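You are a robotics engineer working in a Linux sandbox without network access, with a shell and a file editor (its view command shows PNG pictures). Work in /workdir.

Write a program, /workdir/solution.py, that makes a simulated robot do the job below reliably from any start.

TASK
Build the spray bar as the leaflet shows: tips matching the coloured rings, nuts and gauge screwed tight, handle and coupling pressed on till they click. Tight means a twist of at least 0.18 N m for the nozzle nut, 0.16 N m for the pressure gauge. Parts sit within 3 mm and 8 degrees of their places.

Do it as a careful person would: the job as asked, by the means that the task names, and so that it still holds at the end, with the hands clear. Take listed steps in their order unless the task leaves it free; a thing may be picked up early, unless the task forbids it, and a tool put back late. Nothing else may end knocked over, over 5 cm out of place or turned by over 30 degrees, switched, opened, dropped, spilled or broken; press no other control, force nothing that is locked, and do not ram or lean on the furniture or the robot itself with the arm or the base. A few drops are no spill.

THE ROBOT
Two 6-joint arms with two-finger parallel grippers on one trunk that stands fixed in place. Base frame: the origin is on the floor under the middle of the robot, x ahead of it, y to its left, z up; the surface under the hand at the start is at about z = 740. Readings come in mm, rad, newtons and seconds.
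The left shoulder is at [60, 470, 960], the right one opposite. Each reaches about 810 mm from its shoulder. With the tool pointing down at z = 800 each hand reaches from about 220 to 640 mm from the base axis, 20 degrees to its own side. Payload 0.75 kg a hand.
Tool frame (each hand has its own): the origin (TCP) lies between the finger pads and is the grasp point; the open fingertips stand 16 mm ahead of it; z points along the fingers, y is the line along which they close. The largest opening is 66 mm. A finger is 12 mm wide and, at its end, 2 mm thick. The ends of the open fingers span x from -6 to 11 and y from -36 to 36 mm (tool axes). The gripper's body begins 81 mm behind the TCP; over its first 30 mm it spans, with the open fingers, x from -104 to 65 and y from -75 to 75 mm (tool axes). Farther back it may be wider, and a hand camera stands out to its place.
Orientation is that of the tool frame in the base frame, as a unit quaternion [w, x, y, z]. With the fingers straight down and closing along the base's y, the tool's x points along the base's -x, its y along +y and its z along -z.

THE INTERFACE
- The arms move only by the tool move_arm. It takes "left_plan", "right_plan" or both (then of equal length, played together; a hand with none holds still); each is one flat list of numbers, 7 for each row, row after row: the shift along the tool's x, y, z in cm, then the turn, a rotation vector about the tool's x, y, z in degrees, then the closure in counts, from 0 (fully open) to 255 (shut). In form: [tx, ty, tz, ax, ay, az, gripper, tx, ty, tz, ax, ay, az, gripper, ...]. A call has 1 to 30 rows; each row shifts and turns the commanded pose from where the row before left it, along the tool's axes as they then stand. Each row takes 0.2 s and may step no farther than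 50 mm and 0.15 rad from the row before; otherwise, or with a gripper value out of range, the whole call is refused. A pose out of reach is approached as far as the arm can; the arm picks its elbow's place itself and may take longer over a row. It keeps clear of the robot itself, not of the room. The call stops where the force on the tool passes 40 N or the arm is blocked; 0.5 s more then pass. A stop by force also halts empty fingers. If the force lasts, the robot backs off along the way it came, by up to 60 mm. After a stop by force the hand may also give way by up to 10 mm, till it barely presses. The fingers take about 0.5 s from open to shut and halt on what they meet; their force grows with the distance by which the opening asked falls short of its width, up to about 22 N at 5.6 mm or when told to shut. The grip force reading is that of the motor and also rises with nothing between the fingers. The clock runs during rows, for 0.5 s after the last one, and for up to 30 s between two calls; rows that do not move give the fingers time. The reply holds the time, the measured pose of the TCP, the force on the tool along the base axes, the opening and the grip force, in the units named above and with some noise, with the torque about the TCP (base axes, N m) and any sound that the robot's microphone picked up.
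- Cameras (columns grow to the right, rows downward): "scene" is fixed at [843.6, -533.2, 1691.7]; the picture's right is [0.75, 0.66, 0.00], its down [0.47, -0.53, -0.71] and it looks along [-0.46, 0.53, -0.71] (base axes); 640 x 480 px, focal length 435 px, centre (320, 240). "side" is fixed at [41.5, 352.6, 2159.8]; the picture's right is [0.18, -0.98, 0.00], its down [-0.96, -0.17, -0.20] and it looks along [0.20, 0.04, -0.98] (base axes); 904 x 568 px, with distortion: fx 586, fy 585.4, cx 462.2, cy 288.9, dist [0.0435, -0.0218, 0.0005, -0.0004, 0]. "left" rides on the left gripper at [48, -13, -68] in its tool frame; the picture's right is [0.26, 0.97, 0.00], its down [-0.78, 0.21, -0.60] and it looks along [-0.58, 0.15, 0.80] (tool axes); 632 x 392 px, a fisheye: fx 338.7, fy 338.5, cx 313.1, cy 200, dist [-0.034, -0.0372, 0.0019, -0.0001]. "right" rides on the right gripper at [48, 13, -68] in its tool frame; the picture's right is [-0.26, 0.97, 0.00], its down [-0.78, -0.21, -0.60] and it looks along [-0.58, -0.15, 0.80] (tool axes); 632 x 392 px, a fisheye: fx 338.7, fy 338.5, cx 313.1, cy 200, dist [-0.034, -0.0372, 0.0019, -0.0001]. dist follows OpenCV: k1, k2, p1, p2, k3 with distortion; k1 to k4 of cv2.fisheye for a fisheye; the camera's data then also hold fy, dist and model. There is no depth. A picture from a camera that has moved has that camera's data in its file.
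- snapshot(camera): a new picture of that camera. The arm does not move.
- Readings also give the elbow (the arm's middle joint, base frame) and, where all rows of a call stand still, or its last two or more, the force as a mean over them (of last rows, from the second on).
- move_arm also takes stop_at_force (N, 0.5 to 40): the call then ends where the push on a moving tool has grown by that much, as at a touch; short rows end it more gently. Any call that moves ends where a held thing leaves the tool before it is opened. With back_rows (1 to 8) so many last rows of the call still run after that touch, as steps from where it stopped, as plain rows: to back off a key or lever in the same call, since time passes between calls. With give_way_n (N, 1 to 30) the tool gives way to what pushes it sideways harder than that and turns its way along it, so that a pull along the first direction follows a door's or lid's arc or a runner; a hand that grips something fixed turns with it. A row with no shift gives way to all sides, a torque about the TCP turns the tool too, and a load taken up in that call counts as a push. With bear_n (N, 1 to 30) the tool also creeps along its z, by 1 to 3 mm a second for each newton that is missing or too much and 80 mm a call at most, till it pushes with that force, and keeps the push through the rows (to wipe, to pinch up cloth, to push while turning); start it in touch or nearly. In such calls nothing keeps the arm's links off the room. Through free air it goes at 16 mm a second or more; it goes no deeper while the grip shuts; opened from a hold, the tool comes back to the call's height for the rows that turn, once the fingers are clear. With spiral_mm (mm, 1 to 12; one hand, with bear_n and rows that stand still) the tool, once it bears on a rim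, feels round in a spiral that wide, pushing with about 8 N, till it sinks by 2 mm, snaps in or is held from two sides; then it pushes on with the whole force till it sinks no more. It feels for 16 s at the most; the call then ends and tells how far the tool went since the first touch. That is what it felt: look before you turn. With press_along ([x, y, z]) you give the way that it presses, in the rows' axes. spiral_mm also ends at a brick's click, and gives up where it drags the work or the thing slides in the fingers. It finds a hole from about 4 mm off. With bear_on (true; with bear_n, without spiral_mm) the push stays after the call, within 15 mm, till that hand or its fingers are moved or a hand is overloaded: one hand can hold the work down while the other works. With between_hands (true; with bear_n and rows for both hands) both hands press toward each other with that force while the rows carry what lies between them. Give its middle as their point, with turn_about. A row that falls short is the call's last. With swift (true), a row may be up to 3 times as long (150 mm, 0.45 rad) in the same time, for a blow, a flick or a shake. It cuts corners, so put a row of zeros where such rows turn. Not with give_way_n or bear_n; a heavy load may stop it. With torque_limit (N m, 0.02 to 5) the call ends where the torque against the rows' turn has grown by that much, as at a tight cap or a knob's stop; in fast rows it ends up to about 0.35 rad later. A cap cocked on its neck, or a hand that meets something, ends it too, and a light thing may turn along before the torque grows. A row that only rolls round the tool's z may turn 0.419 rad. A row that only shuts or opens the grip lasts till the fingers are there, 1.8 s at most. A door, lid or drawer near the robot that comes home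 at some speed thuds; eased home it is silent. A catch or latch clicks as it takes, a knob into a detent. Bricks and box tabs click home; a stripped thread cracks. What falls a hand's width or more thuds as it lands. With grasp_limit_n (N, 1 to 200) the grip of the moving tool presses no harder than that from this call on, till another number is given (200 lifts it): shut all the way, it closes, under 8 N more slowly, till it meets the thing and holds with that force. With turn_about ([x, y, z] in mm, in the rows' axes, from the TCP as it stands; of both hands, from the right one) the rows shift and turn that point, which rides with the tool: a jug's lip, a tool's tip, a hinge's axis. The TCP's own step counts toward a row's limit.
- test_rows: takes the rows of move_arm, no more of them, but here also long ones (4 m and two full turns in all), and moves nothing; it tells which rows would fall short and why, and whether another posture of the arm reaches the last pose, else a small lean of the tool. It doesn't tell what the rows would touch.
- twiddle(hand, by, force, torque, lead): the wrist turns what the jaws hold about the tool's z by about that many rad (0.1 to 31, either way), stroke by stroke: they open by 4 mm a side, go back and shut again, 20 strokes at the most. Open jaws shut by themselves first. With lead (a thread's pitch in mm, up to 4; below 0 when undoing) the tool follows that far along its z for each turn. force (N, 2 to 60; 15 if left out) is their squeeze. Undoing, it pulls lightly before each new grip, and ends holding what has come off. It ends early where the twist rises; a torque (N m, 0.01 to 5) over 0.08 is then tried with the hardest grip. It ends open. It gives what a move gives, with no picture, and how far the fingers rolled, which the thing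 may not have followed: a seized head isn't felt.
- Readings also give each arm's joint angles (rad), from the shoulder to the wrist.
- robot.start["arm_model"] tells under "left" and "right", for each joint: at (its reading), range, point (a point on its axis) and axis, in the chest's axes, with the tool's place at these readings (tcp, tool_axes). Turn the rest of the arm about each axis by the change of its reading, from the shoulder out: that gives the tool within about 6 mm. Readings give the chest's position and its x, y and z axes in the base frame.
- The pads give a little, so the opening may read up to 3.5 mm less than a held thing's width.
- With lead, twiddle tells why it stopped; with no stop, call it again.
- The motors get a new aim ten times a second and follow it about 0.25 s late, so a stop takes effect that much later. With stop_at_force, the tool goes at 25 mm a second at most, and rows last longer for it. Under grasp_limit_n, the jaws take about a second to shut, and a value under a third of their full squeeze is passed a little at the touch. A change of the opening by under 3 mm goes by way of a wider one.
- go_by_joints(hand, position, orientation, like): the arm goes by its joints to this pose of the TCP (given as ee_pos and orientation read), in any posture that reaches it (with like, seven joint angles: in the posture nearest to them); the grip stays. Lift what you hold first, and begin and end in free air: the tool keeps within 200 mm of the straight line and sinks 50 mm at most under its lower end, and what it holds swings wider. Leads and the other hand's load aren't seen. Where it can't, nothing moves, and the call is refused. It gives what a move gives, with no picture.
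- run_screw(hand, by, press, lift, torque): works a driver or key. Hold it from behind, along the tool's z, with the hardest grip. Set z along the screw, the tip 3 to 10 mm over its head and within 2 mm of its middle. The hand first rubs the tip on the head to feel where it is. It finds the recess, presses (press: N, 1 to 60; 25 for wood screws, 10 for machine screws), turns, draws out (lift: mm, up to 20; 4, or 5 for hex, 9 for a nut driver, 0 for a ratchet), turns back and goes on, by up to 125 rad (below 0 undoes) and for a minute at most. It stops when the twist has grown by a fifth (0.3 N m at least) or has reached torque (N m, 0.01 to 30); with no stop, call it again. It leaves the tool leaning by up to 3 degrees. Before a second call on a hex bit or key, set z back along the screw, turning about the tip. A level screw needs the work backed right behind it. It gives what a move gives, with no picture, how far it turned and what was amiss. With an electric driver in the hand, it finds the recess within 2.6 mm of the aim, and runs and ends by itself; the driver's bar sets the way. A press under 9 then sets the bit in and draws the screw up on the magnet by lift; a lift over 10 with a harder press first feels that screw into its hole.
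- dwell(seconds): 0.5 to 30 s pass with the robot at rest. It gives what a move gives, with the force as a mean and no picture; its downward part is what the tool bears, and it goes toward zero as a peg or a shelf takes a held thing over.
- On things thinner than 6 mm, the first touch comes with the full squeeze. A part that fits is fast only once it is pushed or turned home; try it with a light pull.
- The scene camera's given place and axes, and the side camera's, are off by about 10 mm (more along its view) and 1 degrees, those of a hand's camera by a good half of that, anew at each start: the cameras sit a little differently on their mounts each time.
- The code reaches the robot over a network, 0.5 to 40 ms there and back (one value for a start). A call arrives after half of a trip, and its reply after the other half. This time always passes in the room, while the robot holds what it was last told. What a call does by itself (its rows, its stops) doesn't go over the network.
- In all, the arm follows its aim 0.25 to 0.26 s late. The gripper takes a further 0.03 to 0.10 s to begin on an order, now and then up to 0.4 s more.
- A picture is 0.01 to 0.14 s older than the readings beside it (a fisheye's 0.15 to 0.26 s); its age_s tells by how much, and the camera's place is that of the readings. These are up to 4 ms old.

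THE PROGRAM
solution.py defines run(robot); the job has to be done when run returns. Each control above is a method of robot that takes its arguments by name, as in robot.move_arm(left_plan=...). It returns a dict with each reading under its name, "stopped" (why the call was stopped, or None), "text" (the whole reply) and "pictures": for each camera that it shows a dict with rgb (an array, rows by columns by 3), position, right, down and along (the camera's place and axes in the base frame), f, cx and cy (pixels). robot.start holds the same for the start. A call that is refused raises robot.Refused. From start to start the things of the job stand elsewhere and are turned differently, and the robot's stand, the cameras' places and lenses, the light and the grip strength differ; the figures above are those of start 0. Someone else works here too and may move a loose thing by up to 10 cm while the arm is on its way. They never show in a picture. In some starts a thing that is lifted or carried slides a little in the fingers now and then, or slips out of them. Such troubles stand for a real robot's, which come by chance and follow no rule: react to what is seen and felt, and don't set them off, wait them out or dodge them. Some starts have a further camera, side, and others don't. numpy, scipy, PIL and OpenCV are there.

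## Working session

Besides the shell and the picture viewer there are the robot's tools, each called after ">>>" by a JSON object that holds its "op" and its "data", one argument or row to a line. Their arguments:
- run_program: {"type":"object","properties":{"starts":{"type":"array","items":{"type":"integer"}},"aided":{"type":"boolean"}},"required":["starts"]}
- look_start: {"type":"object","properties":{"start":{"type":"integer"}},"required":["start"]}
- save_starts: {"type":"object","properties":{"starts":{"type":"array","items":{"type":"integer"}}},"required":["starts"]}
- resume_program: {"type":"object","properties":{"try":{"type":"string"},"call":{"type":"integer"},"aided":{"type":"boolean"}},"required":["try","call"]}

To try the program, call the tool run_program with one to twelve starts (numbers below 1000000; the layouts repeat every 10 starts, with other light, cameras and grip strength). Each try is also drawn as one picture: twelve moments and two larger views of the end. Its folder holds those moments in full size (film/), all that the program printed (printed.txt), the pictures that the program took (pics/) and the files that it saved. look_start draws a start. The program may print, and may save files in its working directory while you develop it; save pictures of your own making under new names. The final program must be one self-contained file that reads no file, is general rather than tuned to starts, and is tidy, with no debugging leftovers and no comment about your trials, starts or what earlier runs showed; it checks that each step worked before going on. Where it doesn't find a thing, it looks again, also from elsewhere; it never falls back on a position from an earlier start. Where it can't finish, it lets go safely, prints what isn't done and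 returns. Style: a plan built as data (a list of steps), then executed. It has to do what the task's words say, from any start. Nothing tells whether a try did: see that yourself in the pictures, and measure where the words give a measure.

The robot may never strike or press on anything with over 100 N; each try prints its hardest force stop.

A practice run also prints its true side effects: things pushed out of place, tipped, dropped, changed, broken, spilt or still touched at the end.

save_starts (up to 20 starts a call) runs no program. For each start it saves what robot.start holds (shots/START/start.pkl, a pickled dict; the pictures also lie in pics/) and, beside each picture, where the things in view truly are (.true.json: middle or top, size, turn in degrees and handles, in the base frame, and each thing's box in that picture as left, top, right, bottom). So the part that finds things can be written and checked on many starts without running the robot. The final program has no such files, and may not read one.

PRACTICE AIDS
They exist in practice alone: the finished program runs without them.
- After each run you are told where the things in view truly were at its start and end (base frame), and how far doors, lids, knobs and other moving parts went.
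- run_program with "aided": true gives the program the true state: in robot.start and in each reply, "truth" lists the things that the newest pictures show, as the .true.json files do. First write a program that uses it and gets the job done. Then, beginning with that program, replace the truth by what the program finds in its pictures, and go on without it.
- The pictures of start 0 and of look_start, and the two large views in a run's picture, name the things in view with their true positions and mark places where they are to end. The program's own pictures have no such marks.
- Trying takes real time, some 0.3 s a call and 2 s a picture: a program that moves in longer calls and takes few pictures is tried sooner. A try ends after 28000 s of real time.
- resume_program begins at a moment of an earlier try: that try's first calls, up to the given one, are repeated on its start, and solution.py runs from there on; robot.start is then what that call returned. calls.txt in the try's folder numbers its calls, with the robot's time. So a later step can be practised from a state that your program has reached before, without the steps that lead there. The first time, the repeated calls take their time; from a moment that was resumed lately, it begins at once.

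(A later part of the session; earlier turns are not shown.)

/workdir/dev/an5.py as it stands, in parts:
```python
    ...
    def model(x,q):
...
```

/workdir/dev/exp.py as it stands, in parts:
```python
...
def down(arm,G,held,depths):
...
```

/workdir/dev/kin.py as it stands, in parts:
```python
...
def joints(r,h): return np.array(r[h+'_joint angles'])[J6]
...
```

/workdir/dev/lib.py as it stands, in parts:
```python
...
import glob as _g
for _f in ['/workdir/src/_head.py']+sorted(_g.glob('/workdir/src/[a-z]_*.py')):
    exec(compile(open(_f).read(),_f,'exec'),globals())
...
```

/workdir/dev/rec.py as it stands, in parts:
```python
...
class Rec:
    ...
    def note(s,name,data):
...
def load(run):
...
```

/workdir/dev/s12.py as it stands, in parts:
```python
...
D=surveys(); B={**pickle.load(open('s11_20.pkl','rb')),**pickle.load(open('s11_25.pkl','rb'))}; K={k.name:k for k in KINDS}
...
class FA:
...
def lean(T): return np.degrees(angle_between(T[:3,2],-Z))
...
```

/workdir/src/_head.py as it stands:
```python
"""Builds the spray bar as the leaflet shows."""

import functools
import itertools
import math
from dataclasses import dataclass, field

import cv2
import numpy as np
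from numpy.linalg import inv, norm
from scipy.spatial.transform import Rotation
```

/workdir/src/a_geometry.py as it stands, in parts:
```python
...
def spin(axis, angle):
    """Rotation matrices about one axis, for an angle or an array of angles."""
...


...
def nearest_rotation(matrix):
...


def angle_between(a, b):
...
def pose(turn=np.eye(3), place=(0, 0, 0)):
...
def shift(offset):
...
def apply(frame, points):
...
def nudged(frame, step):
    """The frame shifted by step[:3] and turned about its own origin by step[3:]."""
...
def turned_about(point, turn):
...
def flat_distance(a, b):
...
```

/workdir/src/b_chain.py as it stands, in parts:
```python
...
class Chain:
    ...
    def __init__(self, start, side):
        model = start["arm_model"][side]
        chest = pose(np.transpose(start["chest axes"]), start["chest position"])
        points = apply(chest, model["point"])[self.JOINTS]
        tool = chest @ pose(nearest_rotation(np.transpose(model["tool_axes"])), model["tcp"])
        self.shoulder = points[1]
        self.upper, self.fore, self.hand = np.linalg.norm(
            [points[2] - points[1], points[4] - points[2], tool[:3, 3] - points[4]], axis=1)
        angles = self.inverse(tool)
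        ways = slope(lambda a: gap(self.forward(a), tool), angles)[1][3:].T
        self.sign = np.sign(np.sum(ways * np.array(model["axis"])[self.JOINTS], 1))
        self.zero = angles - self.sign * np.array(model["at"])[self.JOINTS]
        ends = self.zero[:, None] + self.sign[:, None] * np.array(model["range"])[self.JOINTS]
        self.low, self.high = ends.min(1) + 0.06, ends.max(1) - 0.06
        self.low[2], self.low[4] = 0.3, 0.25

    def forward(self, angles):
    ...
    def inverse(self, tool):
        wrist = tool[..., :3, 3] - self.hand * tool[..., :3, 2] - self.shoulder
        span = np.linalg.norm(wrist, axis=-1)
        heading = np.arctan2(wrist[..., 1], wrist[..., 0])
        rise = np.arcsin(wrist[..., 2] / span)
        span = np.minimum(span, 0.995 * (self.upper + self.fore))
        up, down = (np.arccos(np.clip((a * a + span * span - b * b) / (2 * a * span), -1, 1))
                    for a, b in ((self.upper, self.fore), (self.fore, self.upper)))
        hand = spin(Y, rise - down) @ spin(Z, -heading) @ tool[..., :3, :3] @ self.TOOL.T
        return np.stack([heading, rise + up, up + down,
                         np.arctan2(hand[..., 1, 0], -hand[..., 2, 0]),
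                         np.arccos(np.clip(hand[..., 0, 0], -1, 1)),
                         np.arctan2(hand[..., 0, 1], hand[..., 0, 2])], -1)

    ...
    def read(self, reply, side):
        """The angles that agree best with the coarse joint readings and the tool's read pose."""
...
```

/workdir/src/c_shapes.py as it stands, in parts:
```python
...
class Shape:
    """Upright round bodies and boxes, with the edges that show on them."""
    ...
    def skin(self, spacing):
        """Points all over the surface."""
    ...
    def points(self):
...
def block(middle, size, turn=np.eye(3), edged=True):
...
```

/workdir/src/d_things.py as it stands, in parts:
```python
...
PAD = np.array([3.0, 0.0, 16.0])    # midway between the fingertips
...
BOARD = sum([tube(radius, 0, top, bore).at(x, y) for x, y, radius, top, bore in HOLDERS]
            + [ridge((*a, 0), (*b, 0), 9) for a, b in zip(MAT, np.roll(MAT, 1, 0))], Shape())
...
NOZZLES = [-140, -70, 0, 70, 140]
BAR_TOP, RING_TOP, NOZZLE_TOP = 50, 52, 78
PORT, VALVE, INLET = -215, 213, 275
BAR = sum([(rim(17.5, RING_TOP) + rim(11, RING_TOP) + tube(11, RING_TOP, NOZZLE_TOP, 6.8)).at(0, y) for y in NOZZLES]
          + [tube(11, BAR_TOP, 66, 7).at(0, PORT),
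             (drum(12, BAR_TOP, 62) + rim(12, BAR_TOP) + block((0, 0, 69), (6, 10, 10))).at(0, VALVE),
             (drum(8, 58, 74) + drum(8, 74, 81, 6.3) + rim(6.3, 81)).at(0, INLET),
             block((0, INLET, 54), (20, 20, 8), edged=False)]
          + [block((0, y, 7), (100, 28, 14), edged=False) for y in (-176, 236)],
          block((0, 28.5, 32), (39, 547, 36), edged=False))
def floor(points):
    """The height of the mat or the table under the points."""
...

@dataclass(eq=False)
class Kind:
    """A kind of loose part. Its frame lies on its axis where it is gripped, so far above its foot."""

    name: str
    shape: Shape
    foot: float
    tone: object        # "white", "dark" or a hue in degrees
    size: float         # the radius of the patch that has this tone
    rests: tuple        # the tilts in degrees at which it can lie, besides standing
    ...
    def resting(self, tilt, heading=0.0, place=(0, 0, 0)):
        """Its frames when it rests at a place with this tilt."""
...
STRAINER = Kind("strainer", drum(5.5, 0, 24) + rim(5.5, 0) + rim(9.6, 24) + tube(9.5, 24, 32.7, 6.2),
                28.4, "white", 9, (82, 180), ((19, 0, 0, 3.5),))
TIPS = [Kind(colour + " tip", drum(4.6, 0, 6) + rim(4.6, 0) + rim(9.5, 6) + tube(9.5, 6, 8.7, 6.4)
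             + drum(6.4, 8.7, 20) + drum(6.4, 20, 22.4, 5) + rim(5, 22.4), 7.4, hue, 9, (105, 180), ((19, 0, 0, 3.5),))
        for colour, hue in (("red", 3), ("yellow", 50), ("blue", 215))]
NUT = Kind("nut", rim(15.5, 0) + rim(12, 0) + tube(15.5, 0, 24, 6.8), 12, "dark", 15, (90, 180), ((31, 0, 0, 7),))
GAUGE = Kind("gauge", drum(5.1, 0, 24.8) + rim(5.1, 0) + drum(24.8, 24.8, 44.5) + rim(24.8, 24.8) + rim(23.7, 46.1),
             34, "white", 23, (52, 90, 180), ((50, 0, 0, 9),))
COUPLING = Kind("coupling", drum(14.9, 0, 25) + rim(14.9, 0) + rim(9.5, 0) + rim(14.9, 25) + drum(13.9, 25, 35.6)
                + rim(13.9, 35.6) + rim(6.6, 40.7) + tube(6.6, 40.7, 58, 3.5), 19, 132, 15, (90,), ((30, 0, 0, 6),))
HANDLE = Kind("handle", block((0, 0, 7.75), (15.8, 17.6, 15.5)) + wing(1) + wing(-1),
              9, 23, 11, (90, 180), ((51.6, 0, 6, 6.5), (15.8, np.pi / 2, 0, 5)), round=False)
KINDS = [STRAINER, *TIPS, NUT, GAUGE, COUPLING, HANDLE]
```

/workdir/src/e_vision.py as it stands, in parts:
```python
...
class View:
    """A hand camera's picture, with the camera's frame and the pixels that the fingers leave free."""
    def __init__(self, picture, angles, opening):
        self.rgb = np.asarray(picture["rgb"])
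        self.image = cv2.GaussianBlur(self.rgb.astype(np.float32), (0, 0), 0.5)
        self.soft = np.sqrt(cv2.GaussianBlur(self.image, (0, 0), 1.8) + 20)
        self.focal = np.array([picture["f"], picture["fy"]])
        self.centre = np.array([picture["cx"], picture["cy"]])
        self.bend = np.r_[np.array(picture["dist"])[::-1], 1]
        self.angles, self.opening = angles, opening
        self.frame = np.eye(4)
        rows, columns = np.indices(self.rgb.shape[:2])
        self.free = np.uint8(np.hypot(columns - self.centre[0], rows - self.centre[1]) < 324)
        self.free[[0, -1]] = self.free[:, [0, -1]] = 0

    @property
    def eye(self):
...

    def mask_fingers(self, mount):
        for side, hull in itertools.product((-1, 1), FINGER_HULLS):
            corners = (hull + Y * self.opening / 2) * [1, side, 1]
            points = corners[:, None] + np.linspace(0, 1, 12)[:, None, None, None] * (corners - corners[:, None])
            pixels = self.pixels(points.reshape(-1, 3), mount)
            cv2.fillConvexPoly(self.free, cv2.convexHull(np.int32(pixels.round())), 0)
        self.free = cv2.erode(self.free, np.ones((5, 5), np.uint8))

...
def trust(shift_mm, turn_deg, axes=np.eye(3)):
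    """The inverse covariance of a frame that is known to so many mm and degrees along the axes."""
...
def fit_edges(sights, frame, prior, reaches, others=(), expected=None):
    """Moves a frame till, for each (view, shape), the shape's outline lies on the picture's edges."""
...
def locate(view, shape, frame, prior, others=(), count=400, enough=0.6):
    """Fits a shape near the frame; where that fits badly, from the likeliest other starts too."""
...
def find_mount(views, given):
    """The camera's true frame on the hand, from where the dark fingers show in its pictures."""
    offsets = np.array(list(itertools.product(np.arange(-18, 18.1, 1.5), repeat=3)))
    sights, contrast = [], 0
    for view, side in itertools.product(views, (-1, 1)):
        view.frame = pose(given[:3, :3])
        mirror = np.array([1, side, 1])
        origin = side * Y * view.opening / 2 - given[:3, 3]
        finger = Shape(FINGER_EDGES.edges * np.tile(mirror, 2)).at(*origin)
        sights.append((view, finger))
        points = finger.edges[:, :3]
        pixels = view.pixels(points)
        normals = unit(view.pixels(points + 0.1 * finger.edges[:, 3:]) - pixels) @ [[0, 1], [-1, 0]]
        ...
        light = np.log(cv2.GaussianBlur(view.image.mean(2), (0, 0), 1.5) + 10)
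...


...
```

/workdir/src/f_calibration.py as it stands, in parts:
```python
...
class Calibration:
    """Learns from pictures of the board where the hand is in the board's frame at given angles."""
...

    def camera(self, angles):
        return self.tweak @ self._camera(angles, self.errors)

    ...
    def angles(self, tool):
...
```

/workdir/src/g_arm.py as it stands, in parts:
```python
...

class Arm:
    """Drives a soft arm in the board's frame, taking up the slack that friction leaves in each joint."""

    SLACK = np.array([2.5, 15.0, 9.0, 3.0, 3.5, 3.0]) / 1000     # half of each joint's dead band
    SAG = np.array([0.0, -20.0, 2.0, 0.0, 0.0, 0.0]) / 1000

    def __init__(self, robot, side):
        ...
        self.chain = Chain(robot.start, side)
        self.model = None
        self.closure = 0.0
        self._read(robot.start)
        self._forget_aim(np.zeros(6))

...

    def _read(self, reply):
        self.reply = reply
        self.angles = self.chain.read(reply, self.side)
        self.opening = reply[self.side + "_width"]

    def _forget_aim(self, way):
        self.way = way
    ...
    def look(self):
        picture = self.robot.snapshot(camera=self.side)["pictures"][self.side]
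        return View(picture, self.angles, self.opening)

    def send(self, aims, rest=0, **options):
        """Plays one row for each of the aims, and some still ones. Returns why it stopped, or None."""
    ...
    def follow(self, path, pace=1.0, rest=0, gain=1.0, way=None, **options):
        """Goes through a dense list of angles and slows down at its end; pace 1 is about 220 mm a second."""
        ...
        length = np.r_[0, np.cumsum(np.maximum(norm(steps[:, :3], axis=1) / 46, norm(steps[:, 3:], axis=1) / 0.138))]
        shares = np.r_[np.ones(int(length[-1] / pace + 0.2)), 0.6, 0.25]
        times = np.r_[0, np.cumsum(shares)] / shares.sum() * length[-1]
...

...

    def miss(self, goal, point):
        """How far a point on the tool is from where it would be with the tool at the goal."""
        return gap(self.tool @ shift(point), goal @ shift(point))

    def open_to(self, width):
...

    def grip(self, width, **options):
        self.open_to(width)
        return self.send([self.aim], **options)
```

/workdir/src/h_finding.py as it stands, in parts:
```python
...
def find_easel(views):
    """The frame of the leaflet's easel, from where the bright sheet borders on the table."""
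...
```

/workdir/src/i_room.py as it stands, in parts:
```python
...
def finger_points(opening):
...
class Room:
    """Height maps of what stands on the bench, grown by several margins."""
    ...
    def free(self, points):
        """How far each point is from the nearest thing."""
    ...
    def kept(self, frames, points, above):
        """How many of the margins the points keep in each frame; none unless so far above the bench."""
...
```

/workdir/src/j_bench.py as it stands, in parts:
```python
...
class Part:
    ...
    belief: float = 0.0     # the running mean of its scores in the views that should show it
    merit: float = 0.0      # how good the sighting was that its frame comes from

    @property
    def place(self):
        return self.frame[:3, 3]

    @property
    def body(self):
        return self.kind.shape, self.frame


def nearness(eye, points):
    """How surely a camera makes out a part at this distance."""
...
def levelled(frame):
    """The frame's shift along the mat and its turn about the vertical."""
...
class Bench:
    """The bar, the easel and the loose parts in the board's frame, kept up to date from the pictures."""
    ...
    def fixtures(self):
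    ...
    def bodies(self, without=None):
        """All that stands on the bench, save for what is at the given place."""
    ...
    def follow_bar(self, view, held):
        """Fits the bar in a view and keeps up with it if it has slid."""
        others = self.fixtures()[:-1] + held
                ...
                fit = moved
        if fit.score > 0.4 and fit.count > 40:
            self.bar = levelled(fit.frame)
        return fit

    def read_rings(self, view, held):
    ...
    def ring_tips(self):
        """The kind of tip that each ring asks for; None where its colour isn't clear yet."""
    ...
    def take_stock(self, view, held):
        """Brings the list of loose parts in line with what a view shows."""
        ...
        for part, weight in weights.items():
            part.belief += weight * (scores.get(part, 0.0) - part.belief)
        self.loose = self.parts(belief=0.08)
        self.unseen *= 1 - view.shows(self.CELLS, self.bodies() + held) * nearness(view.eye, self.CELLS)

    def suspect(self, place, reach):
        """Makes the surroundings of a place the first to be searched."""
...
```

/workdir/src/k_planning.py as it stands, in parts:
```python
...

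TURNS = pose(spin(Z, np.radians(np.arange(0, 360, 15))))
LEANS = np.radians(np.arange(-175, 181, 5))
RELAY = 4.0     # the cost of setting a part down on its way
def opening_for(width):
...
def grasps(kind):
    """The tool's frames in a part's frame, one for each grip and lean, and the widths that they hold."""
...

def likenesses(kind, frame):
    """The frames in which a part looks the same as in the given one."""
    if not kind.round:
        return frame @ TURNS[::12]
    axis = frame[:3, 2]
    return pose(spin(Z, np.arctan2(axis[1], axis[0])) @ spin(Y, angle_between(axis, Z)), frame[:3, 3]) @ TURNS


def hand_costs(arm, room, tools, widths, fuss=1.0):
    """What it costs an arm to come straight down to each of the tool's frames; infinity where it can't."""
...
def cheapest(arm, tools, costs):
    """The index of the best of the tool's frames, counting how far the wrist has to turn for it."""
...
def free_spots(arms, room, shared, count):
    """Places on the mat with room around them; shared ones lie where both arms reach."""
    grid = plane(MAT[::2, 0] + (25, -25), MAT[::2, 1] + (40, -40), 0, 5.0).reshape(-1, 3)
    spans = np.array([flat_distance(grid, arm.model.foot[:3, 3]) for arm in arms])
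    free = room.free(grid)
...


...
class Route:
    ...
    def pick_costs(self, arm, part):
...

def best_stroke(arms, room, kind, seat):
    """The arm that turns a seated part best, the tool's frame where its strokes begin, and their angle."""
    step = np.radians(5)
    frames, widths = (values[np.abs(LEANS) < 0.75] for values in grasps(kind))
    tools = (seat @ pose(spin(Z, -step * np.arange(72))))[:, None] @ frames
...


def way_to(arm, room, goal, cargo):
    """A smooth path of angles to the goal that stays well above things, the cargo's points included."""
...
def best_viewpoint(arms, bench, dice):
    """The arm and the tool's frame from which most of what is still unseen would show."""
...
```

View /workdir/v/a.png

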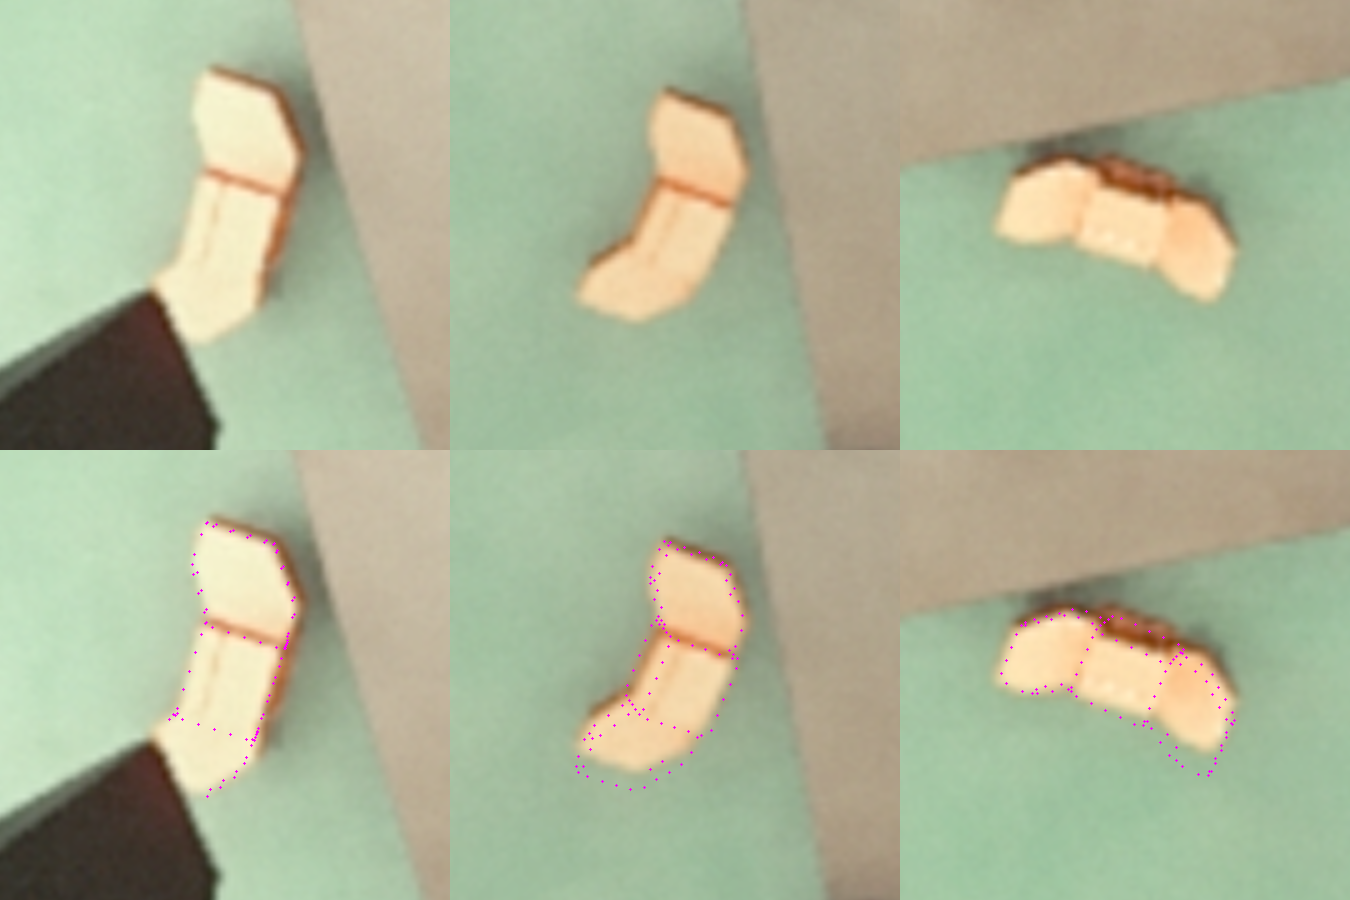

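```bash
cd /workdir/dev; cat > s16.py <<'EOF'
exec(open('s12.py').read().split("for s in map")[0])
from scipy.spatial import cKDTree
for s,pl,n in[(20,(104,77),8),(21,(96,92),9),(26,(86,45),14)]:
    arms=[FA(h,c) for h,c in D[s][1].items()]; b=Bench(); b.easel=B[s][1]
    b.loose=[Part(K[n],f,0.6) for n,f,be in B[s][0] if be>0.14]
    p=min(b.loose,key=lambda p:flat_distance(p.place,pl)); print(s,p.kind.name,p.place,[flat_distance(a.model.foot[:3,3],p.place).round() for a in arms])
    P=np.vstack([apply(f,sh.points) for sh,f in b.bodies(p.place)]); P=P[flat_distance(P,p.place)<260]; tree=cKDTree(P)
    for height,w,beyond in ([(0,19,3.5),(8.5,13,3.5)] if 'tip' in p.kind.name else [(0,31,7),(6,31,6)]):
      pts=np.vstack([finger_points(w+14),HAND.skin(6.)])
      for minbend in (0.3,0.2):
        o=[]
        for cant in (0,8,16,24):
            best=(-99,)
            for a in arms:
                T=np.array([pose(spin(Z,np.radians(np.arange(0,360,5)))@spin(X,np.radians(c))@spin(Y,np.radians(l))@DOWN,p.place+Z*height)@shift(Z*beyond-PAD) for c in {cant,-cant} for l in np.arange(-60,61,2.5)]).reshape(-1,4,4)
                an=a.model.angles(T); lo=a.chain.low.copy(); lo[2]=minbend+.001; ok=np.all((an>lo)&(an<a.chain.high),1)
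                for t in T[ok]:
                    Q=apply(t,pts); fl=(Q[:,2]-floor(Q)).min()
                    if fl<0.5: continue
                    d=tree.query(Q,distance_upper_bound=20)[0].min(); best=max(best,(round(min(d,20),1),a.side[0],round(lean(t)),round(np.degrees(np.arctan2(t[1,2],t[0,2]))),'cam down' if t[2,0]<0 else 'cam up',round(fl,1)))
            o.append(' '.join(map(str,best)))
        print('  h',height,'bend',minbend,o,flush=True)
EOF
time python s16.py
```

```text
20 yellow tip [103.76  77.29   7.44] [np.float64(693.0), np.float64(699.0)]
  h 0 bend 0.3 ['8.8 r 38 70 cam down 1.2', '-99', '-99', '-99']
  h 0 bend 0.2 ['8.8 r 38 70 cam down 1.2', '-99', '-99', '-99']
  h 8.5 bend 0.3 ['17.6 r 38 75 cam down 9.7', '19.9 r 43 79 cam down 7.4', '20 r 50 79 cam down 5.4', '20 r 28 52 cam up 5.6']
  h 8.5 bend 0.2 ['17.6 r 38 75 cam down 9.7', '19.9 r 43 79 cam down 7.4', '20 r 50 79 cam down 5.4', '20 r 28 52 cam up 5.6']
21 red tip [95.78 91.6   7.55] [np.float64(686.0), np.float64(749.0)]
  h 0 bend 0.3 ['0.6 l 55 -50 cam down 0.9', '-99', '-99', '-99']
  h 0 bend 0.2 ['0.6 l 55 -50 cam down 0.9', '-99', '-99', '-99']
  h 8.5 bend 0.3 ['0.7 l 48 -50 cam down 9.5', '0.7 l 48 -37 cam down 7.4', '0.9 l 54 -57 cam down 5.4', '1.1 l 56 -57 cam down 3.7']
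  h 8.5 bend 0.2 ['0.7 l 48 -50 cam down 9.5', '0.7 l 48 -37 cam down 7.4', '0.9 l 54 -57 cam down 5.4', '1.1 l 56 -57 cam down 3.7']
26 nut [86.32 45.09 11.4 ] [np.float64(712.0), np.float64(647.0)]
  h 0 bend 0.3 ['6.1 r 20 25 cam up 3.4', '-99', '-99', '-99']
  h 0 bend 0.2 ['6.1 r 20 25 cam up 3.4', '-99', '-99', '-99']
  h 6 bend 0.3 ['10.1 r 20 20 cam up 10.4', '20 r 19 34 cam up 7.1', '20 r 25 57 cam up 3.9', '20 r 31 63 cam up 1.0']
  h 6 bend 0.2 ['10.1 r 20 20 cam up 10.4', '20 r 19 34 cam up 7.1', '20 r 25 57 cam up 3.9', '20 r 31 63 cam up 1.0']
real	1m24.553s
user	1m22.399s
sys	0m1.096s
```

```bash
cd /workdir/dev; sed -i 's/0.995 \* (self.upper/0.9995 * (self.upper/' ../src/b_chain.py; cat > s17.py <<'EOF'
exec(open('s12.py').read().split("for s in map")[0])
from scipy.spatial import cKDTree
s,pl=21,(96,92)
arms=[FA(h,c) for h,c in D[s][1].items()]; b=Bench(); b.easel=B[s][1]
b.loose=[Part(K[n],f,0.6) for n,f,be in B[s][0] if be>0.14]
p=min(b.loose,key=lambda p:flat_distance(p.place,pl)); print([(flat_distance(nudged(a.model.foot,a.model.errors[:6])[:3,3],p.place).round(),np.degrees(a.model.errors[6:12])) for a in arms])
st=load('/workdir/runs/017_start21')[0][3]; print(np.array(st['arm_model']['left']['range']),arms[0].chain.zero,arms[0].chain.sign)
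P=np.vstack([apply(f,sh.points) for sh,f in b.bodies(p.place)]); P=P[flat_distance(P,p.place)<260]; tree=cKDTree(P)
a=arms[0]; M=a.model.mount; print(M)
body=Shape(boxes=[bx for bx in HAND.boxes if bx[0][0,3]<30],drums=HAND.drums)
for cube in (1,0):
  for height,beyond in [(8.5,3.5),(11,2.5)]:
    pts=np.vstack([finger_points(27),body.skin(5.)]+cube*[block((54,-13,-86.5),(16,16,16),M[:3,:3],edged=False).skin(2.),block((35,-8,-89),(24,9,8),edged=False).skin(3.)])
    for minbend in (0.3,0.12):
        o=[]
        for cant in (0,8,16,24):
            best=(-99,)
            T=np.array([pose(spin(Z,np.radians(np.arange(0,360,3)))@spin(X,np.radians(c))@spin(Y,np.radians(l))@DOWN,p.place+Z*height)@shift(Z*beyond-PAD) for c in {cant,-cant} for l in np.arange(-56,57,1.5)]).reshape(-1,4,4)
            an=a.model.angles(T); lo=a.chain.low.copy(); lo[2]=minbend+.001; ok=np.all((an>lo)&(an<a.chain.high),1)
            for t in T[ok]:
                Q=apply(t,pts); fl=(Q[:,2]-floor(Q)).min()
                if fl<0.5: continue
                Q=Q[Q[:,2]<100]; d=tree.query(Q,distance_upper_bound=20)[0]; best=max(best,(round(min(d.min(),20),1),round(lean(t)),round(np.degrees(np.arctan2(t[1,2],t[0,2]))),'dn' if t[2,0]<0 else 'up',str(apply(inv(t),Q[d.argmin()]).round())))
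            o.append(' '.join(map(str,best)))
        print('cube',cube,'h',height,'bend',minbend,o,flush=True)
EOF
time python s17.py
```

```text
[(np.float64(727.0), array([ 0.05,  0.63,  0.2 ,  5.12, -1.92,  2.3 ])), (np.float64(730.0), array([0.02, 0.04, 0.76, 4.66, 0.94, 0.48]))]
[[-3.05  3.05]
 [-1.82  1.22]
 [ 0.    0.  ]
 [ 0.03  3.11]
 [-3.05  3.05]
 [-1.83  2.2 ]
 [-3.05  3.05]] [-0.    1.37 -0.2   0.   -0.   -0.  ] [-1. -1.  1. -1.  1. -1.]
[[  0.25  -0.79  -0.57  49.37]
 [  0.97   0.2    0.15 -12.67]
 [ -0.01  -0.59   0.81 -66.04]
 [  0.     0.     0.     1.  ]]
cube 1 h 8.5 bend 0.3 ['0.8 45 -33 up [-20.  71. -78.]', '0.8 44 -38 up [-33.  16. -92.]', '0.9 47 -40 up [ -33.   21. -101.]', '1.0 47 -46 up [-33.  16. -92.]']
cube 1 h 8.5 bend 0.12 ['0.8 45 -33 up [-20.  71. -78.]', '0.8 44 -38 up [-33.  16. -92.]', '0.9 47 -40 up [ -33.   21. -101.]', '1.0 47 -46 up [-33.  16. -92.]']
cube 1 h 11 bend 0.3 ['0.8 45 -36 up [ -33.    7. -106.]', '0.8 48 -56 up [ -69.   17. -134.]', '1.6 43 -42 up [-33.  12. -92.]', '3.6 43 -46 up [-33.   2. -96.]']
cube 1 h 11 bend 0.12 ['0.8 45 -36 up [ -33.    7. -106.]', '0.8 48 -56 up [ -69.   17. -134.]', '1.6 43 -42 up [-33.  12. -92.]', '3.6 43 -46 up [-33.   2. -96.]']
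cube 0 h 8.5 bend 0.3 ['1.1 53 -57 dn [ 20. -51. -78.]', '1.2 49 -52 dn [ 28. -40. -87.]', '4.9 45 -41 dn [ 28. -12. -96.]', '7.4 48 -51 dn [ 28. -21. -96.]']
cube 0 h 8.5 bend 0.12 ['1.1 53 -57 dn [ 20. -51. -78.]', '1.2 49 -52 dn [ 28. -40. -87.]', '4.9 45 -41 dn [ 28. -12. -96.]', '7.4 48 -51 dn [ 28. -21. -96.]']
cube 0 h 11 bend 0.3 ['1.2 52 -57 dn [  20.  -56. -101.]', '2.0 46 -47 dn [ 28. -31. -92.]', '8.5 45 -47 dn [ 28. -21. -92.]', '11.3 45 -47 dn [ 28. -12. -96.]']
cube 0 h 11 bend 0.12 ['1.2 52 -57 dn [  20.  -56. -101.]', '2.0 46 -47 dn [ 28. -31. -92.]', '8.5 45 -47 dn [ 28. -21. -92.]', '11.3 45 -47 dn [ 28. -12. -96.]']
real	0m25.697s
user	0m25.075s
sys	0m0.885s
```

```bash
cd /workdir/dev; sed -i 's/lo\[2\]=minbend+.001/lo[1]=minbend/; s/for minbend in (0.3,0.12)/for minbend in (0.18,0.155)/' s17.py; time python s17.py | tail -8
```

```text
cube 1 h 8.5 bend 0.18 ['0.9 45 -30 up [-25.  39. -62.]', '0.8 49 -56 dn [ 61. -23. -89.]', '1.5 41 -43 up [-33.   7. -96.]', '3.7 42 -48 up [ -55.    6. -111.]']
cube 1 h 8.5 bend 0.155 ['1.5 52 -63 dn [ 20. -56. -73.]', '1.1 39 -37 up [ -88.  -22. -104.]', '2.8 40 -41 up [ -50.    2. -111.]', '6.9 40 -35 dn [  28.   16. -101.]']
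cube 1 h 11 bend 0.18 ['1.1 55 -63 dn [ 28. -40. -77.]', '1.0 41 -36 up [-20.  66. -73.]', '4.6 40 -41 up [-33.   2. -92.]', '6.3 41 -46 up [ -55.   -2. -111.]']
cube 1 h 11 bend 0.155 ['1.3 41 -48 dn [ 59. -10. -78.]', '1.9 39 -34 up [-20.  56. -73.]', '6.7 39 -42 up [ -88.  -22. -104.]', '8.0 40 -35 dn [ 28.  16. -96.]']
cube 0 h 8.5 bend 0.18 ['1.6 43 -45 dn [  7. -76. -73.]', '2.8 45 -50 dn [ 28. -35. -92.]', '10.3 42 -42 dn [ 20. -66. -73.]', '13.4 43 -47 dn [ 28.  -7. -96.]']
cube 0 h 8.5 bend 0.155 ['1.6 46 -57 dn [ 20. -61. -92.]', '4.7 43 -51 dn [ 28. -35. -92.]', '12.4 41 -43 dn [ 20. -66. -73.]', '17.2 43 -53 dn [ 28. -16. -92.]']
cube 0 h 11 bend 0.18 ['2.2 43 -45 dn [  7. -76. -73.]', '6.5 43 -51 dn [ 28. -35. -92.]', '13.0 42 -45 dn [ 28. -16. -92.]', '16.7 43 -50 dn [ 28. -12. -92.]']
cube 0 h 11 bend 0.155 ['3.9 41 -48 dn [ 28. -35. -92.]', '8.4 42 -51 dn [ 20. -76. -73.]', '15.7 41 -46 dn [ 20. -66. -73.]', '19.5 42 -51 dn [ 28. -12. -92.]']
real	0m41.403s
user	0m40.867s
sys	0m0.830s
```

```bash
cd /workdir; python - <<'EOF'
def sub(f,a,b):
    s=open(f).read(); assert s.count(a)==1,(f,a,s.count(a)); open(f,'w').write(s.replace(a,b))
sub('src/b_chain.py','0.9995 * (self.upper','0.995 * (self.upper')
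sub('src/b_chain.py','''        self.low[2], self.low[4] = 0.3, 0.25''','''        self.low[[1, 2, 4]] = self.low[1] - 0.03, 0.3, 0.25''')
sub('src/d_things.py','''7.4, hue, 9, (105, 180), ((19, 0, 0, 3.5),))''','''7.4, hue, 9, (105, 180),
             ((12.8, 0, 8.5, 3.5),))''')
sub('src/d_things.py','''15, (90, 180), ((31, 0, 0, 7),))''','''15, (90, 180),
           ((31, 0, 0, 7), (31, 0, 6, 6)))''')
sub('src/d_things.py','(51.6, 0, 6, 6.5)','(51.6, 0, 3, 3.5)')
sub('src/e_vision.py','''        self.free = np.uint8(np.hypot(columns - self.centre[0], rows - self.centre[1]) < 324)
        self.free[[0, -1]] = self.free[:, [0, -1]] = 0
''','''        self.lens = np.uint8(np.hypot(columns - self.centre[0], rows - self.centre[1]) < 324)
        self.lens[[0, -1]] = self.lens[:, [0, -1]] = 0
        self.free = self.lens
''')
sub('src/e_vision.py','''    def mask_fingers(self, mount):
''','''    def mask_fingers(self, mount):
        self.free = self.lens.copy()
''')
sub('src/e_vision.py','''        view.frame = pose(given[:3, :3])
''','''        view.frame, view.free = pose(given[:3, :3]), view.lens
''')
sub('src/f_calibration.py','''    def camera(self, angles):''','''    @property
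    def shoulder(self):
        return self.foot[:3, 3] + self.errors[:3]

    def camera(self, angles):''')
sub('src/k_planning.py','arm.model.foot[:3, 3]','arm.model.shoulder')
sub('src/k_planning.py','''TURNS = pose(spin(Z, np.radians(np.arange(0, 360, 15))))
''','')
sub('src/k_planning.py','''def likenesses(kind, frame):
    """The frames in which a part looks the same as in the given one."""
    if not kind.round:
        return frame @ TURNS[::12]
    axis = frame[:3, 2]
    return pose(spin(Z, np.arctan2(axis[1], axis[0])) @ spin(Y, angle_between(axis, Z)), frame[:3, 3]) @ TURNS
''','''def likenesses(kind, frame, count=24):
    """Frames in which a part looks the same as in the given one."""
    if kind.round:
        axis = frame[:3, 2]
        frame = pose(spin(Z, np.arctan2(axis[1], axis[0])) @ spin(Y, angle_between(axis, Z)), frame[:3, 3])
    return frame @ pose(spin(Z, np.linspace(0, 2 * np.pi, count if kind.round else 2, endpoint=False)))
''')
s=open('src/k_planning.py').read()
a=s.index('@dataclass(eq=False)\nclass Goal'); b=s.index('def best_stroke')
s=s[:a]+'''def pick_costs(arm, bodies, part):
    """The tool's frames in which the part can be taken, by turn and grasp, and their costs."""
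    frames, widths = grasps(part.kind)
    tools = likenesses(part.kind, part.frame, 48)[:, None] @ frames
    room = Room(bodies, part.place if part.place[2] > BAR_TOP else None)
    return tools, hand_costs(arm, room, tools, widths)


def trouble_to_pick(arms, bodies, part):
    return min(pick_costs(arm, bodies, part)[1].min() for arm in arms)


@dataclass(eq=False)
class Goal:
    frames: np.ndarray      # the part's frames, any of which will do
    rest: float = 0.0       # the cost of what is left from there
    seat: bool = False


class Route:
    """The cheapest way to bring one of some like parts to a seat: straight, or set down once or twice between.

    With aside, its first leg ends on the mat in any case.
    """

    def __init__(self, arms, bench, parts, seat, aside=False):
        self.arms, self.bench, self.kind, self.seat = arms, bench, parts[0].kind, seat
        self.grasps, self.widths = grasps(self.kind)
        self.goals, self.onward = [], {arm: np.full(len(self.widths), np.inf) for arm in arms}
        self.first_leg = dict(self.onward)
        room = Room(bench.bodies(), seat[:3, 3])
        picks = {(part, arm): pick_costs(arm, bench.bodies(part.place), part)[1].min(0) + 10 * max(0.4 - part.belief, 0)
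                 for part in parts for arm in arms}
        for relays, goals in enumerate(self._stages(room)):
            for goal, arm in itertools.product(goals, arms):
                costs = self._put_costs(arm, room, goal).min(0)
                self.onward[arm] = np.minimum(self.onward[arm], costs)
                if not (aside and goal.seat):
                    self.first_leg[arm] = np.minimum(self.first_leg[arm], costs)
            self.goals += [goal for goal in goals if not (aside and goal.seat)]
            costs = {pair: np.min(cost + self.first_leg[pair[1]]) for pair, cost in picks.items()}
            self.part, self.arm = min(costs, key=costs.get)
            self.cost = costs[self.part, self.arm]
            if self.cost < (relays + 1) * (RELAY + 1) or np.isinf(min(map(np.min, picks.values()))):
                break

    def _stages(self, room):
        """The seat; then spots to stand the part on; then spots to stand it askew or lay it down."""
        kind = self.kind
        yield [Goal(likenesses(kind, self.seat), seat=True)]
        headings, upright = [0.0] if kind.round else np.arange(4) * np.pi / 4, []
        for shared, count in ((True, 6), (False, 4)):
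            spots = free_spots(self.arms, room, shared, count)
            goals = self._relays(room, [kind.resting(0, heading, spot) for spot in spots for heading in headings])
            upright += goals
            yield goals
        askew = [Goal(np.concatenate([goal.frames @ pose(spin(Y, tilt)) for tilt in (-0.175, 0.175)]), goal.rest + 2)
                 for goal in upright]
        side = min(kind.rests, key=lambda tilt: abs(tilt - 90))
        yield askew + self._relays(room, [kind.resting(side, h * np.pi / 4, spot) for spot in spots for h in range(8)])

    def _relays(self, room, frames):
        goals = []
        for frame in frames:
            goal = Goal(likenesses(self.kind, frame))
            goal.rest = RELAY + min(np.min(self._put_costs(arm, room, goal) + self.onward[arm]) for arm in self.arms)
            if np.isfinite(goal.rest):
                goals.append(goal)
        return goals

    def _put_costs(self, arm, room, goal):
        return goal.rest + hand_costs(arm, room, goal.frames[:, None] @ self.grasps, self.widths, 1 + goal.seat)

    def pick(self, part):
        """How the chosen arm is to take a part: the tool's frame and the load that it then has; or None."""
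        tools, costs = pick_costs(self.arm, self.bench.bodies(part.place), part)
        costs += self.first_leg[self.arm]
        best = cheapest(self.arm, tools, np.where(costs < self.cost + RELAY, costs, np.inf))
        return best and (tools[best], Load(self.kind, inv(self.grasps[best[1]]), self.widths[best[1]]))


def best_put(arm, room, goals):
    """The best of the goals for the arm's load as it is held, and the part's frame there; or None."""
    if not goals:
        return None
    back = inv(arm.load.frame)
    owners = [goal for goal in goals for _ in goal.frames]
    frames = np.concatenate([goal.frames for goal in goals])
    costs = np.concatenate([goal.rest + hand_costs(arm, room, goal.frames @ back, arm.load.width, 1 + goal.seat)
                            for goal in goals])
    costs[[not goal.seat for goal in owners] & (room.free(frames[:, :3, 3]) < 25)] = np.inf
    best = cheapest(arm, frames @ back, costs)
    return best and (owners[best[0]], frames[best])


def resting_goals(arms, room, kind):
    """Every way to leave a part on the mat, standing if it can."""
    spots = free_spots(arms, room, True, 4) + free_spots(arms, room, False, 8)
    headings = np.arange(12) * np.pi / 6
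    return [Goal(kind.resting(tilt, headings, spot) @ turn, 3 * bool(tilt)) for spot in spots
            for tilt in (0, *kind.rests) for turn in (np.eye(4), pose(spin(Z, np.pi)))]


'''+s[b:]
s=s.replace('''    frames, widths = (values[np.abs(LEANS) < 0.75] for values in grasps(kind))''','''    frames, widths = (values[np.flatnonzero(np.abs(LEANS) < 0.75)] for values in grasps(kind))''')
open('src/k_planning.py','w').write(s)

sub('src/g_arm.py','''class Arm:
''','''@dataclass(eq=False)
class Load:
    kind: Kind
    frame: np.ndarray       # in the tool's frame
    width: float


class Arm:
''')
sub('src/g_arm.py','''        self.model = None
        self.closure = 0.0
''','''        self.model = self.load = self.last_view = None
        self.closure, self.parked, self.heard = 0.0, False, ""
''')
sub('src/g_arm.py','''        self.opening = reply[self.side + "_width"]
''','''        self.opening = reply[self.side + "_width"]
        self.heard += "".join(row for row in reply["text"].splitlines() if row.startswith("heard"))
''')
sub('src/g_arm.py','''    def _read(self, reply):''','''    @property
    def cargo(self):
        return [(self.load.kind.shape, self.tool @ self.load.frame)] if self.load else []

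    @property
    def twist(self):
        """The torque with which the wrist turns what it holds, clockwise from above."""
        return -self.chain.forward(self.angles)[:3, 2] @ self.reply[self.side + "_torque"]

    def _read(self, reply):''')
sub('src/g_arm.py','''        return View(picture, self.angles, self.opening)
''','''        self.last_view = View(picture, self.angles, self.opening)
        return self.last_view

    def given_mount(self):
        """The camera's frame on the hand as the robot states it."""
        start = self.robot.start
        picture = start["pictures"][self.side]
        axes = nearest_rotation(np.transpose([picture["right"], picture["down"], picture["along"]]))
        return inv(self.chain.forward(self.chain.read(start, self.side))) @ pose(axes, picture["position"])
''')
sub('src/g_arm.py','''    def miss(self, goal, point):
        """How far a point on the tool is from where it would be with the tool at the goal."""
        return gap(self.tool @ shift(point), goal @ shift(point))
''','''    def swing_to(self, goal):
        """Goes to the tool's frame as the robot reads it, by the shortest way of the joints."""
        return self.follow(np.linspace(self.angles, self.chain.inverse(goal), 60)[1:], rest=1)

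    def miss(self, goal, point=PAD):
        """How far a point on the tool is from where it would be with the tool at the goal."""
        return apply(self.tool, point) - apply(goal, point)
''')
sub('src/g_arm.py','''        shares = np.r_[np.ones(int(length[-1] / pace + 0.2)), 0.6, 0.25]''','''        shares = np.r_[[0.5] * (pace > 1), np.ones(int(length[-1] / pace + 0.2)), 0.6, 0.25]''')
sub('src/g_arm.py','''    def grip(self, width, **options):
        self.open_to(width)
        return self.send([self.aim], **options)
''','''    def close(self, force=200):
        self.open_to(0)
        return self.send([self.aim], grasp_limit_n=force)

    def release(self, width):
        """Stops pushing, then opens."""
        self.load = None
        self.follow([self.angles], way=np.zeros(6), gain=0)
        self.open_to(width)
        return self.send([self.aim + 1e-4], rest=2)
''')
EOF
cat > src/l_hands.py <<'EOF'
# ---------------------------------------------------------------- what the hands can do

class Trouble(Exception):
    """Something did not go as it should."""


def upright(place, yaw=0.0, lean=0.0):
    """A tool that points down, turned and leaning by so many degrees."""
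    return pose(spin(Z, np.radians(yaw)) @ spin(Y, -np.radians(lean)) @ DOWN, place)


def raised(frame, height):
    return shift(Z * height) @ frame


class Hands:
    """Looking, going places, taking parts and leaving them."""

    # x, y to the arm's own side, z, yaw to its own side, lean, opening: all well above the bench
    LOOKOUTS = [(240, 155, 1000, 0, -8, 52), (410, 185, 930, -90, 0, 36), (475, 175, 1010, -10, 12, 66),
                (300, 260, 940, 0, 0, 46), (400, 330, 960, -60, 0, 60), (330, 170, 930, -40, 0, 40)]

    def __init__(self, robot):
        self.arms = [Arm(robot, "right"), Arm(robot, "left")]
        self.bench = Bench()
        self.dice = np.random.default_rng(0)

    @staticmethod
    def _side(arm):
        return np.sign(arm.chain.shoulder[1])

    def _home(self, arm):
        return upright((330, 430 * self._side(arm), 990))

    def calibrate(self, arm):
        """Learns how the camera sits and where the arm stands. Returns the views that show the board."""
        side, views = self._side(arm), []
        for x, y, z, yaw, lean, opening in self.LOOKOUTS:
            arm.open_to(opening)
            self.check(arm, arm.swing_to(upright((x, side * y - 45, z), side * yaw, lean)))
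            views.append(arm.look())
            if len(views) >= 3:
                mount, score = find_mount(views, arm.given_mount())
                arm.model = Calibration(arm.chain, mount)
                for view in views:
                    view.mask_fingers(mount)
                placed = [view for view in views if arm.model.place(view, BOARD + BAR)]
                if score > 0.4 and len(placed) >= 3:
                    return placed
        raise Trouble(f"the {arm.side} camera does not make out the mat")

    def get_bearings(self):
        views = []
        for arm in self.arms:
            views += self.calibrate(arm)
            if arm is not self.arms[-1]:
                self.check(arm, arm.swing_to(self._home(arm)))
                arm.parked = True
        self.bench.easel = find_easel(views).frame
        for view in views:
            self.bench.follow_bar(view, [])
            self.bench.take_stock(view, [])
            self.bench.read_rings(view, [])

    def look(self, arm, stock=True):
        """Takes a picture and learns from it. Returns the view and the bar's frame as it shows there."""
        bench, view = self.bench, arm.look()
        view.mask_fingers(arm.model.mount)
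        arm.model.place(view, BOARD, bench.bodies()[1:] + arm.cargo)
        if arm.load:
            self._study_load(arm, view)
        bar = bench.follow_bar(view, arm.cargo)
        if stock:
            bench.take_stock(view, arm.cargo)
        return view, bar

    @staticmethod
    def _study_load(arm, view):
        """Finds how the part sits in the fingers, where it may have slid or tipped."""
        (shape, frame), axes = arm.cargo[0], arm.tool[:3, :3]
        fit = fit_edges([(view, shape)], frame, trust((1.2, 0.3, 0.7), (0.7, 2, 1.5), axes), (8, 6, 4, 3, 2, 1.5))
        slid = locate(view, shape, frame, trust((3, 0.3, 4), (1.5, 12, 3), axes), count=1500, enough=1)
        fit = slid if slid.score > fit.score + 0.08 else fit
        if fit.score > 0.3:
            arm.load.frame = inv(arm.tool) @ fit.frame

    def search(self, found, views):
        """Looks from one new place after another till the test is met, so many times at most."""
        for _ in range(views):
            if found():
                break
            arm, tool = best_viewpoint(self.arms, self.bench, self.dice)
            self.travel(arm, tool, 66)
            self.bench.read_rings(self.look(arm)[0], [])
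        return found()

    def check(self, arm, stopped):
        """Makes sure that a move went through and that what was held is still held."""
        if arm.load and arm.opening < 0.5 * arm.load.width:
            name, arm.load = arm.load.kind.name, None
            self.bench.suspect(arm.tool[:3, 3], 90)
            raise Trouble(f"the {name} slipped out of the fingers")
        if stopped:
            raise Trouble(f"the {arm.side} arm was stopped: {stopped}")

    def glide(self, arm, goal, **options):
        self.check(arm, arm.glide(goal, **options))

    def travel(self, arm, goal, opening=None, rest=1):
        for other in self.arms:
            if other is not arm:
                self.park(other)
        arm.parked = False
        self._go(arm, goal, opening, rest)

    def park(self, arm):
        if not arm.parked:
            self._go(arm, arm.model.tool(arm.chain.inverse(self._home(arm))), None, 0)
            arm.parked = True

    def _go(self, arm, goal, opening, rest):
        if opening:
            arm.open_to(opening)
        cargo = apply(arm.load.frame, arm.load.kind.shape.points[::5]) if arm.load else np.zeros((0, 3))
        self.check(arm, arm.follow(way_to(arm, Room(self.bench.bodies()), goal, cargo), 1.5, rest, swift=True))

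    def rise(self, arm, height, rest=0):
        self.glide(arm, raised(arm.tool, height), pace=0.4, rest=rest)

    def come_down(self, arm, goal, tolerance, point=PAD):
        """Lowers the hand to the goal; backs off and comes again while it lands too far to one side."""
        aim = goal
        for attempt in range(3):
            if attempt:
                self.glide(arm, raised(aim, 9), pace=0.3)
            self.glide(arm, aim, pace=0.15)
            miss = arm.miss(goal, point) * (1, 1, 0)
            if norm(miss) < tolerance:
                break
            aim = shift(-0.5 * miss) @ aim

    def fetch(self, route):
        """Goes to the route's part, looks at it closely, and takes it."""
        arm, part, bench = route.arm, route.part, self.bench
        tool, load = route.pick(part)
        for _ in range(3):
            hover = raised(tool, 55 + max(30 - part.place[2], 0))
            self.travel(arm, hover, opening_for(load.width))
            self.look(arm)
            choice = part in bench.parts(belief=0.25) and part.fresh and route.pick(part)
            if not choice:
                bench.suspect(part.place, 80)
                raise Trouble(f"the {part.kind.name} is not as it was seen before")
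            tool, load = choice
            change = gap(tool, hover)
            if norm(change[:2]) < 20 and norm(change[3:]) < 0.45:
                break
        arm.open_to(opening_for(load.width))
        self.glide(arm, raised(tool, 50), pace=0.7) if norm(change[3:]) > 0.1 else None
        self.glide(arm, raised(tool, 12), pace=0.6)
        self.come_down(arm, tool, 1.8)
        off = tool[:3, :3].T @ arm.miss(tool) * (1, 0, 1)
        self.check(arm, arm.close())
        if not -4.5 < arm.opening - load.width < 1.5:
            arm.release(opening_for(max(arm.opening, load.width)))
            part.belief *= 0.6
            raise Trouble(f"the fingers did not close on the {part.kind.name} as they should")
        bench.loose.remove(part)
        arm.load = Load(load.kind, shift(-off) @ load.frame, load.width)
        self.rise(arm, 40)

    def hover_with_load(self, arm, goals, seat_place, height):
        """Carries the load over the best of the goals and looks. Returns the goal, the part's frame, and the bar's."""
        for attempt in range(4):
            choice = best_put(arm, Room(self.bench.bodies(), seat_place), goals)
            if not choice:
                break
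            goal, frame = choice
            hover = raised(frame, height if goal.seat else 45) @ inv(arm.load.frame)
            change = gap(hover, arm.tool)
            if attempt and norm(change[:2]) < 15 and norm(change[3:]) < 0.3:
                return goal, frame, bar
            self.travel(arm, hover, rest=2)
            bar = self.look(arm, stock=not goal.seat)[1]
        raise Trouble(f"there is no way to put the {arm.load.kind.name} down as it is held")

    def set_down(self, arm, frame):
        """Lowers the load till it touches the mat, and lets go."""
        load = arm.load
        frame = raised(frame, -apply(frame, load.kind.shape.edges[:, :3])[:, 2].min())
        tool = frame @ inv(load.frame)
        self.glide(arm, raised(tool, 9), pace=0.5)
        self.glide(arm, raised(tool, -1), pace=0.12, gain=0)
        frame = arm.tool @ load.frame
        if frame[2, 2] > 0.9:
            frame = load.kind.resting(0, np.arctan2(frame[1, 0], frame[0, 0]), frame[:3, 3] * (1, 1, 0))
        self.bench.loose.append(Part(load.kind, frame, 0.7))
        self.check(arm, arm.release(opening_for(load.width)))
        self.rise(arm, 40)

    def free_hands(self):
        """Draws back from whatever was going on, and leaves a part that is still held on the mat."""
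        for arm in self.arms:
            if arm.model and not arm.parked and arm.tool[2, 3] < 140:
                if not arm.load and arm.closure > 250 and arm.opening > 5:
                    arm.release(opening_for(arm.opening))
                self.rise(arm, 45)
            if arm.load:
                goals = resting_goals(self.arms, Room(self.bench.bodies()), arm.load.kind)
                self.set_down(arm, self.hover_with_load(arm, goals, None, 0)[1])
EOF
cat > src/m_job.py <<'EOF'
# ---------------------------------------------------------------- the job

@dataclass(eq=False)
class Seat:
    """A part's place on the bar, with the heights that its foot passes on the way in."""

    kind: Kind
    y: float
    clear: float            # above this it touches nothing
    mouth: float            # here the fit gets close
    rest: float             # here it stays when let go
    play: float             # how far off the axis it still goes in
    clicks: bool = False

    def frame(self, bar, height=None):
        return bar @ shift((0, self.y, self.kind.foot + (self.rest if height is None else height)))


@dataclass
class Thread:
    sink: float             # how far the part goes down till it is tight
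    free: float             # the angle that it turns before it can be tight
    torque: float           # what the wrist must read: the torque asked for, and the wrist's own friction
    squeeze: float          # the grip at which the fingers slip before the thread can strip


@dataclass
class Step:
    words: str
    action: Callable
    arguments: tuple


class Job(Hands):
    PECKS = np.array([(0, 0, 0), (0, 0, 0), (1, 0, 0), (-1, 0, 0), (0, 1, 0), (0, -1, 0)])

    def __init__(self, robot):
        super().__init__(robot)
        self.empty_seats = []
        self.mounted = {}       # seat: the part's frame on the bar

    def survey(self):
        """Finds the bar, reads its rings, and looks for all the parts. Returns the tips that the rings ask for."""
        self.get_bearings()
        if not self.search(lambda: all(self.bench.ring_tips()), 8):
            raise Trouble("the colours of the rings can't be made out")
        return self.bench.ring_tips()

    def at_hand(self, kinds, belief):
        """Whether there is a part of these kinds for each seat that is still empty."""
        return all(len(self.bench.parts(kind, belief)) >= sum(seat.kind is kind for seat in self.empty_seats)
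                   for kind in kinds)

    def _mount(self, seat, frame):
        self.mounted[seat] = frame
        self.bench.built = sum([seat.kind.shape.turned(frame) for seat, frame in self.mounted.items()], BAR)
        self.empty_seats = [other for other in self.empty_seats if other is not seat]
        self.bench.wanted = [kind for kind in KINDS if any(other.kind is kind for other in self.empty_seats)]
        self.bench.loose = [part for part in self.bench.loose if part.kind in self.bench.wanted]

    # ------------------------------------------------------------ making room

    def lay_out(self, seats):
        """Finds the parts, and brings those forward that the growing spray bar would get in the way of."""
        bench = self.bench
        self.empty_seats = list(seats)
        self.search(lambda: self.at_hand(KINDS, 0.33), 12)
        for part in bench.parts(belief=0.25):
            last = max((i for i, seat in enumerate(seats) if seat.kind is part.kind), default=0)
            later = [(seat.kind.shape, seat.frame(bench.bar)) for seat in seats[:last]]
            if part in bench.loose and trouble_to_pick(self.arms, bench.bodies(part.place) + later, part) > 5:
                now = trouble_to_pick(self.arms, bench.bodies(part.place), part)
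                if now > 4:
                    self.make_room(part)
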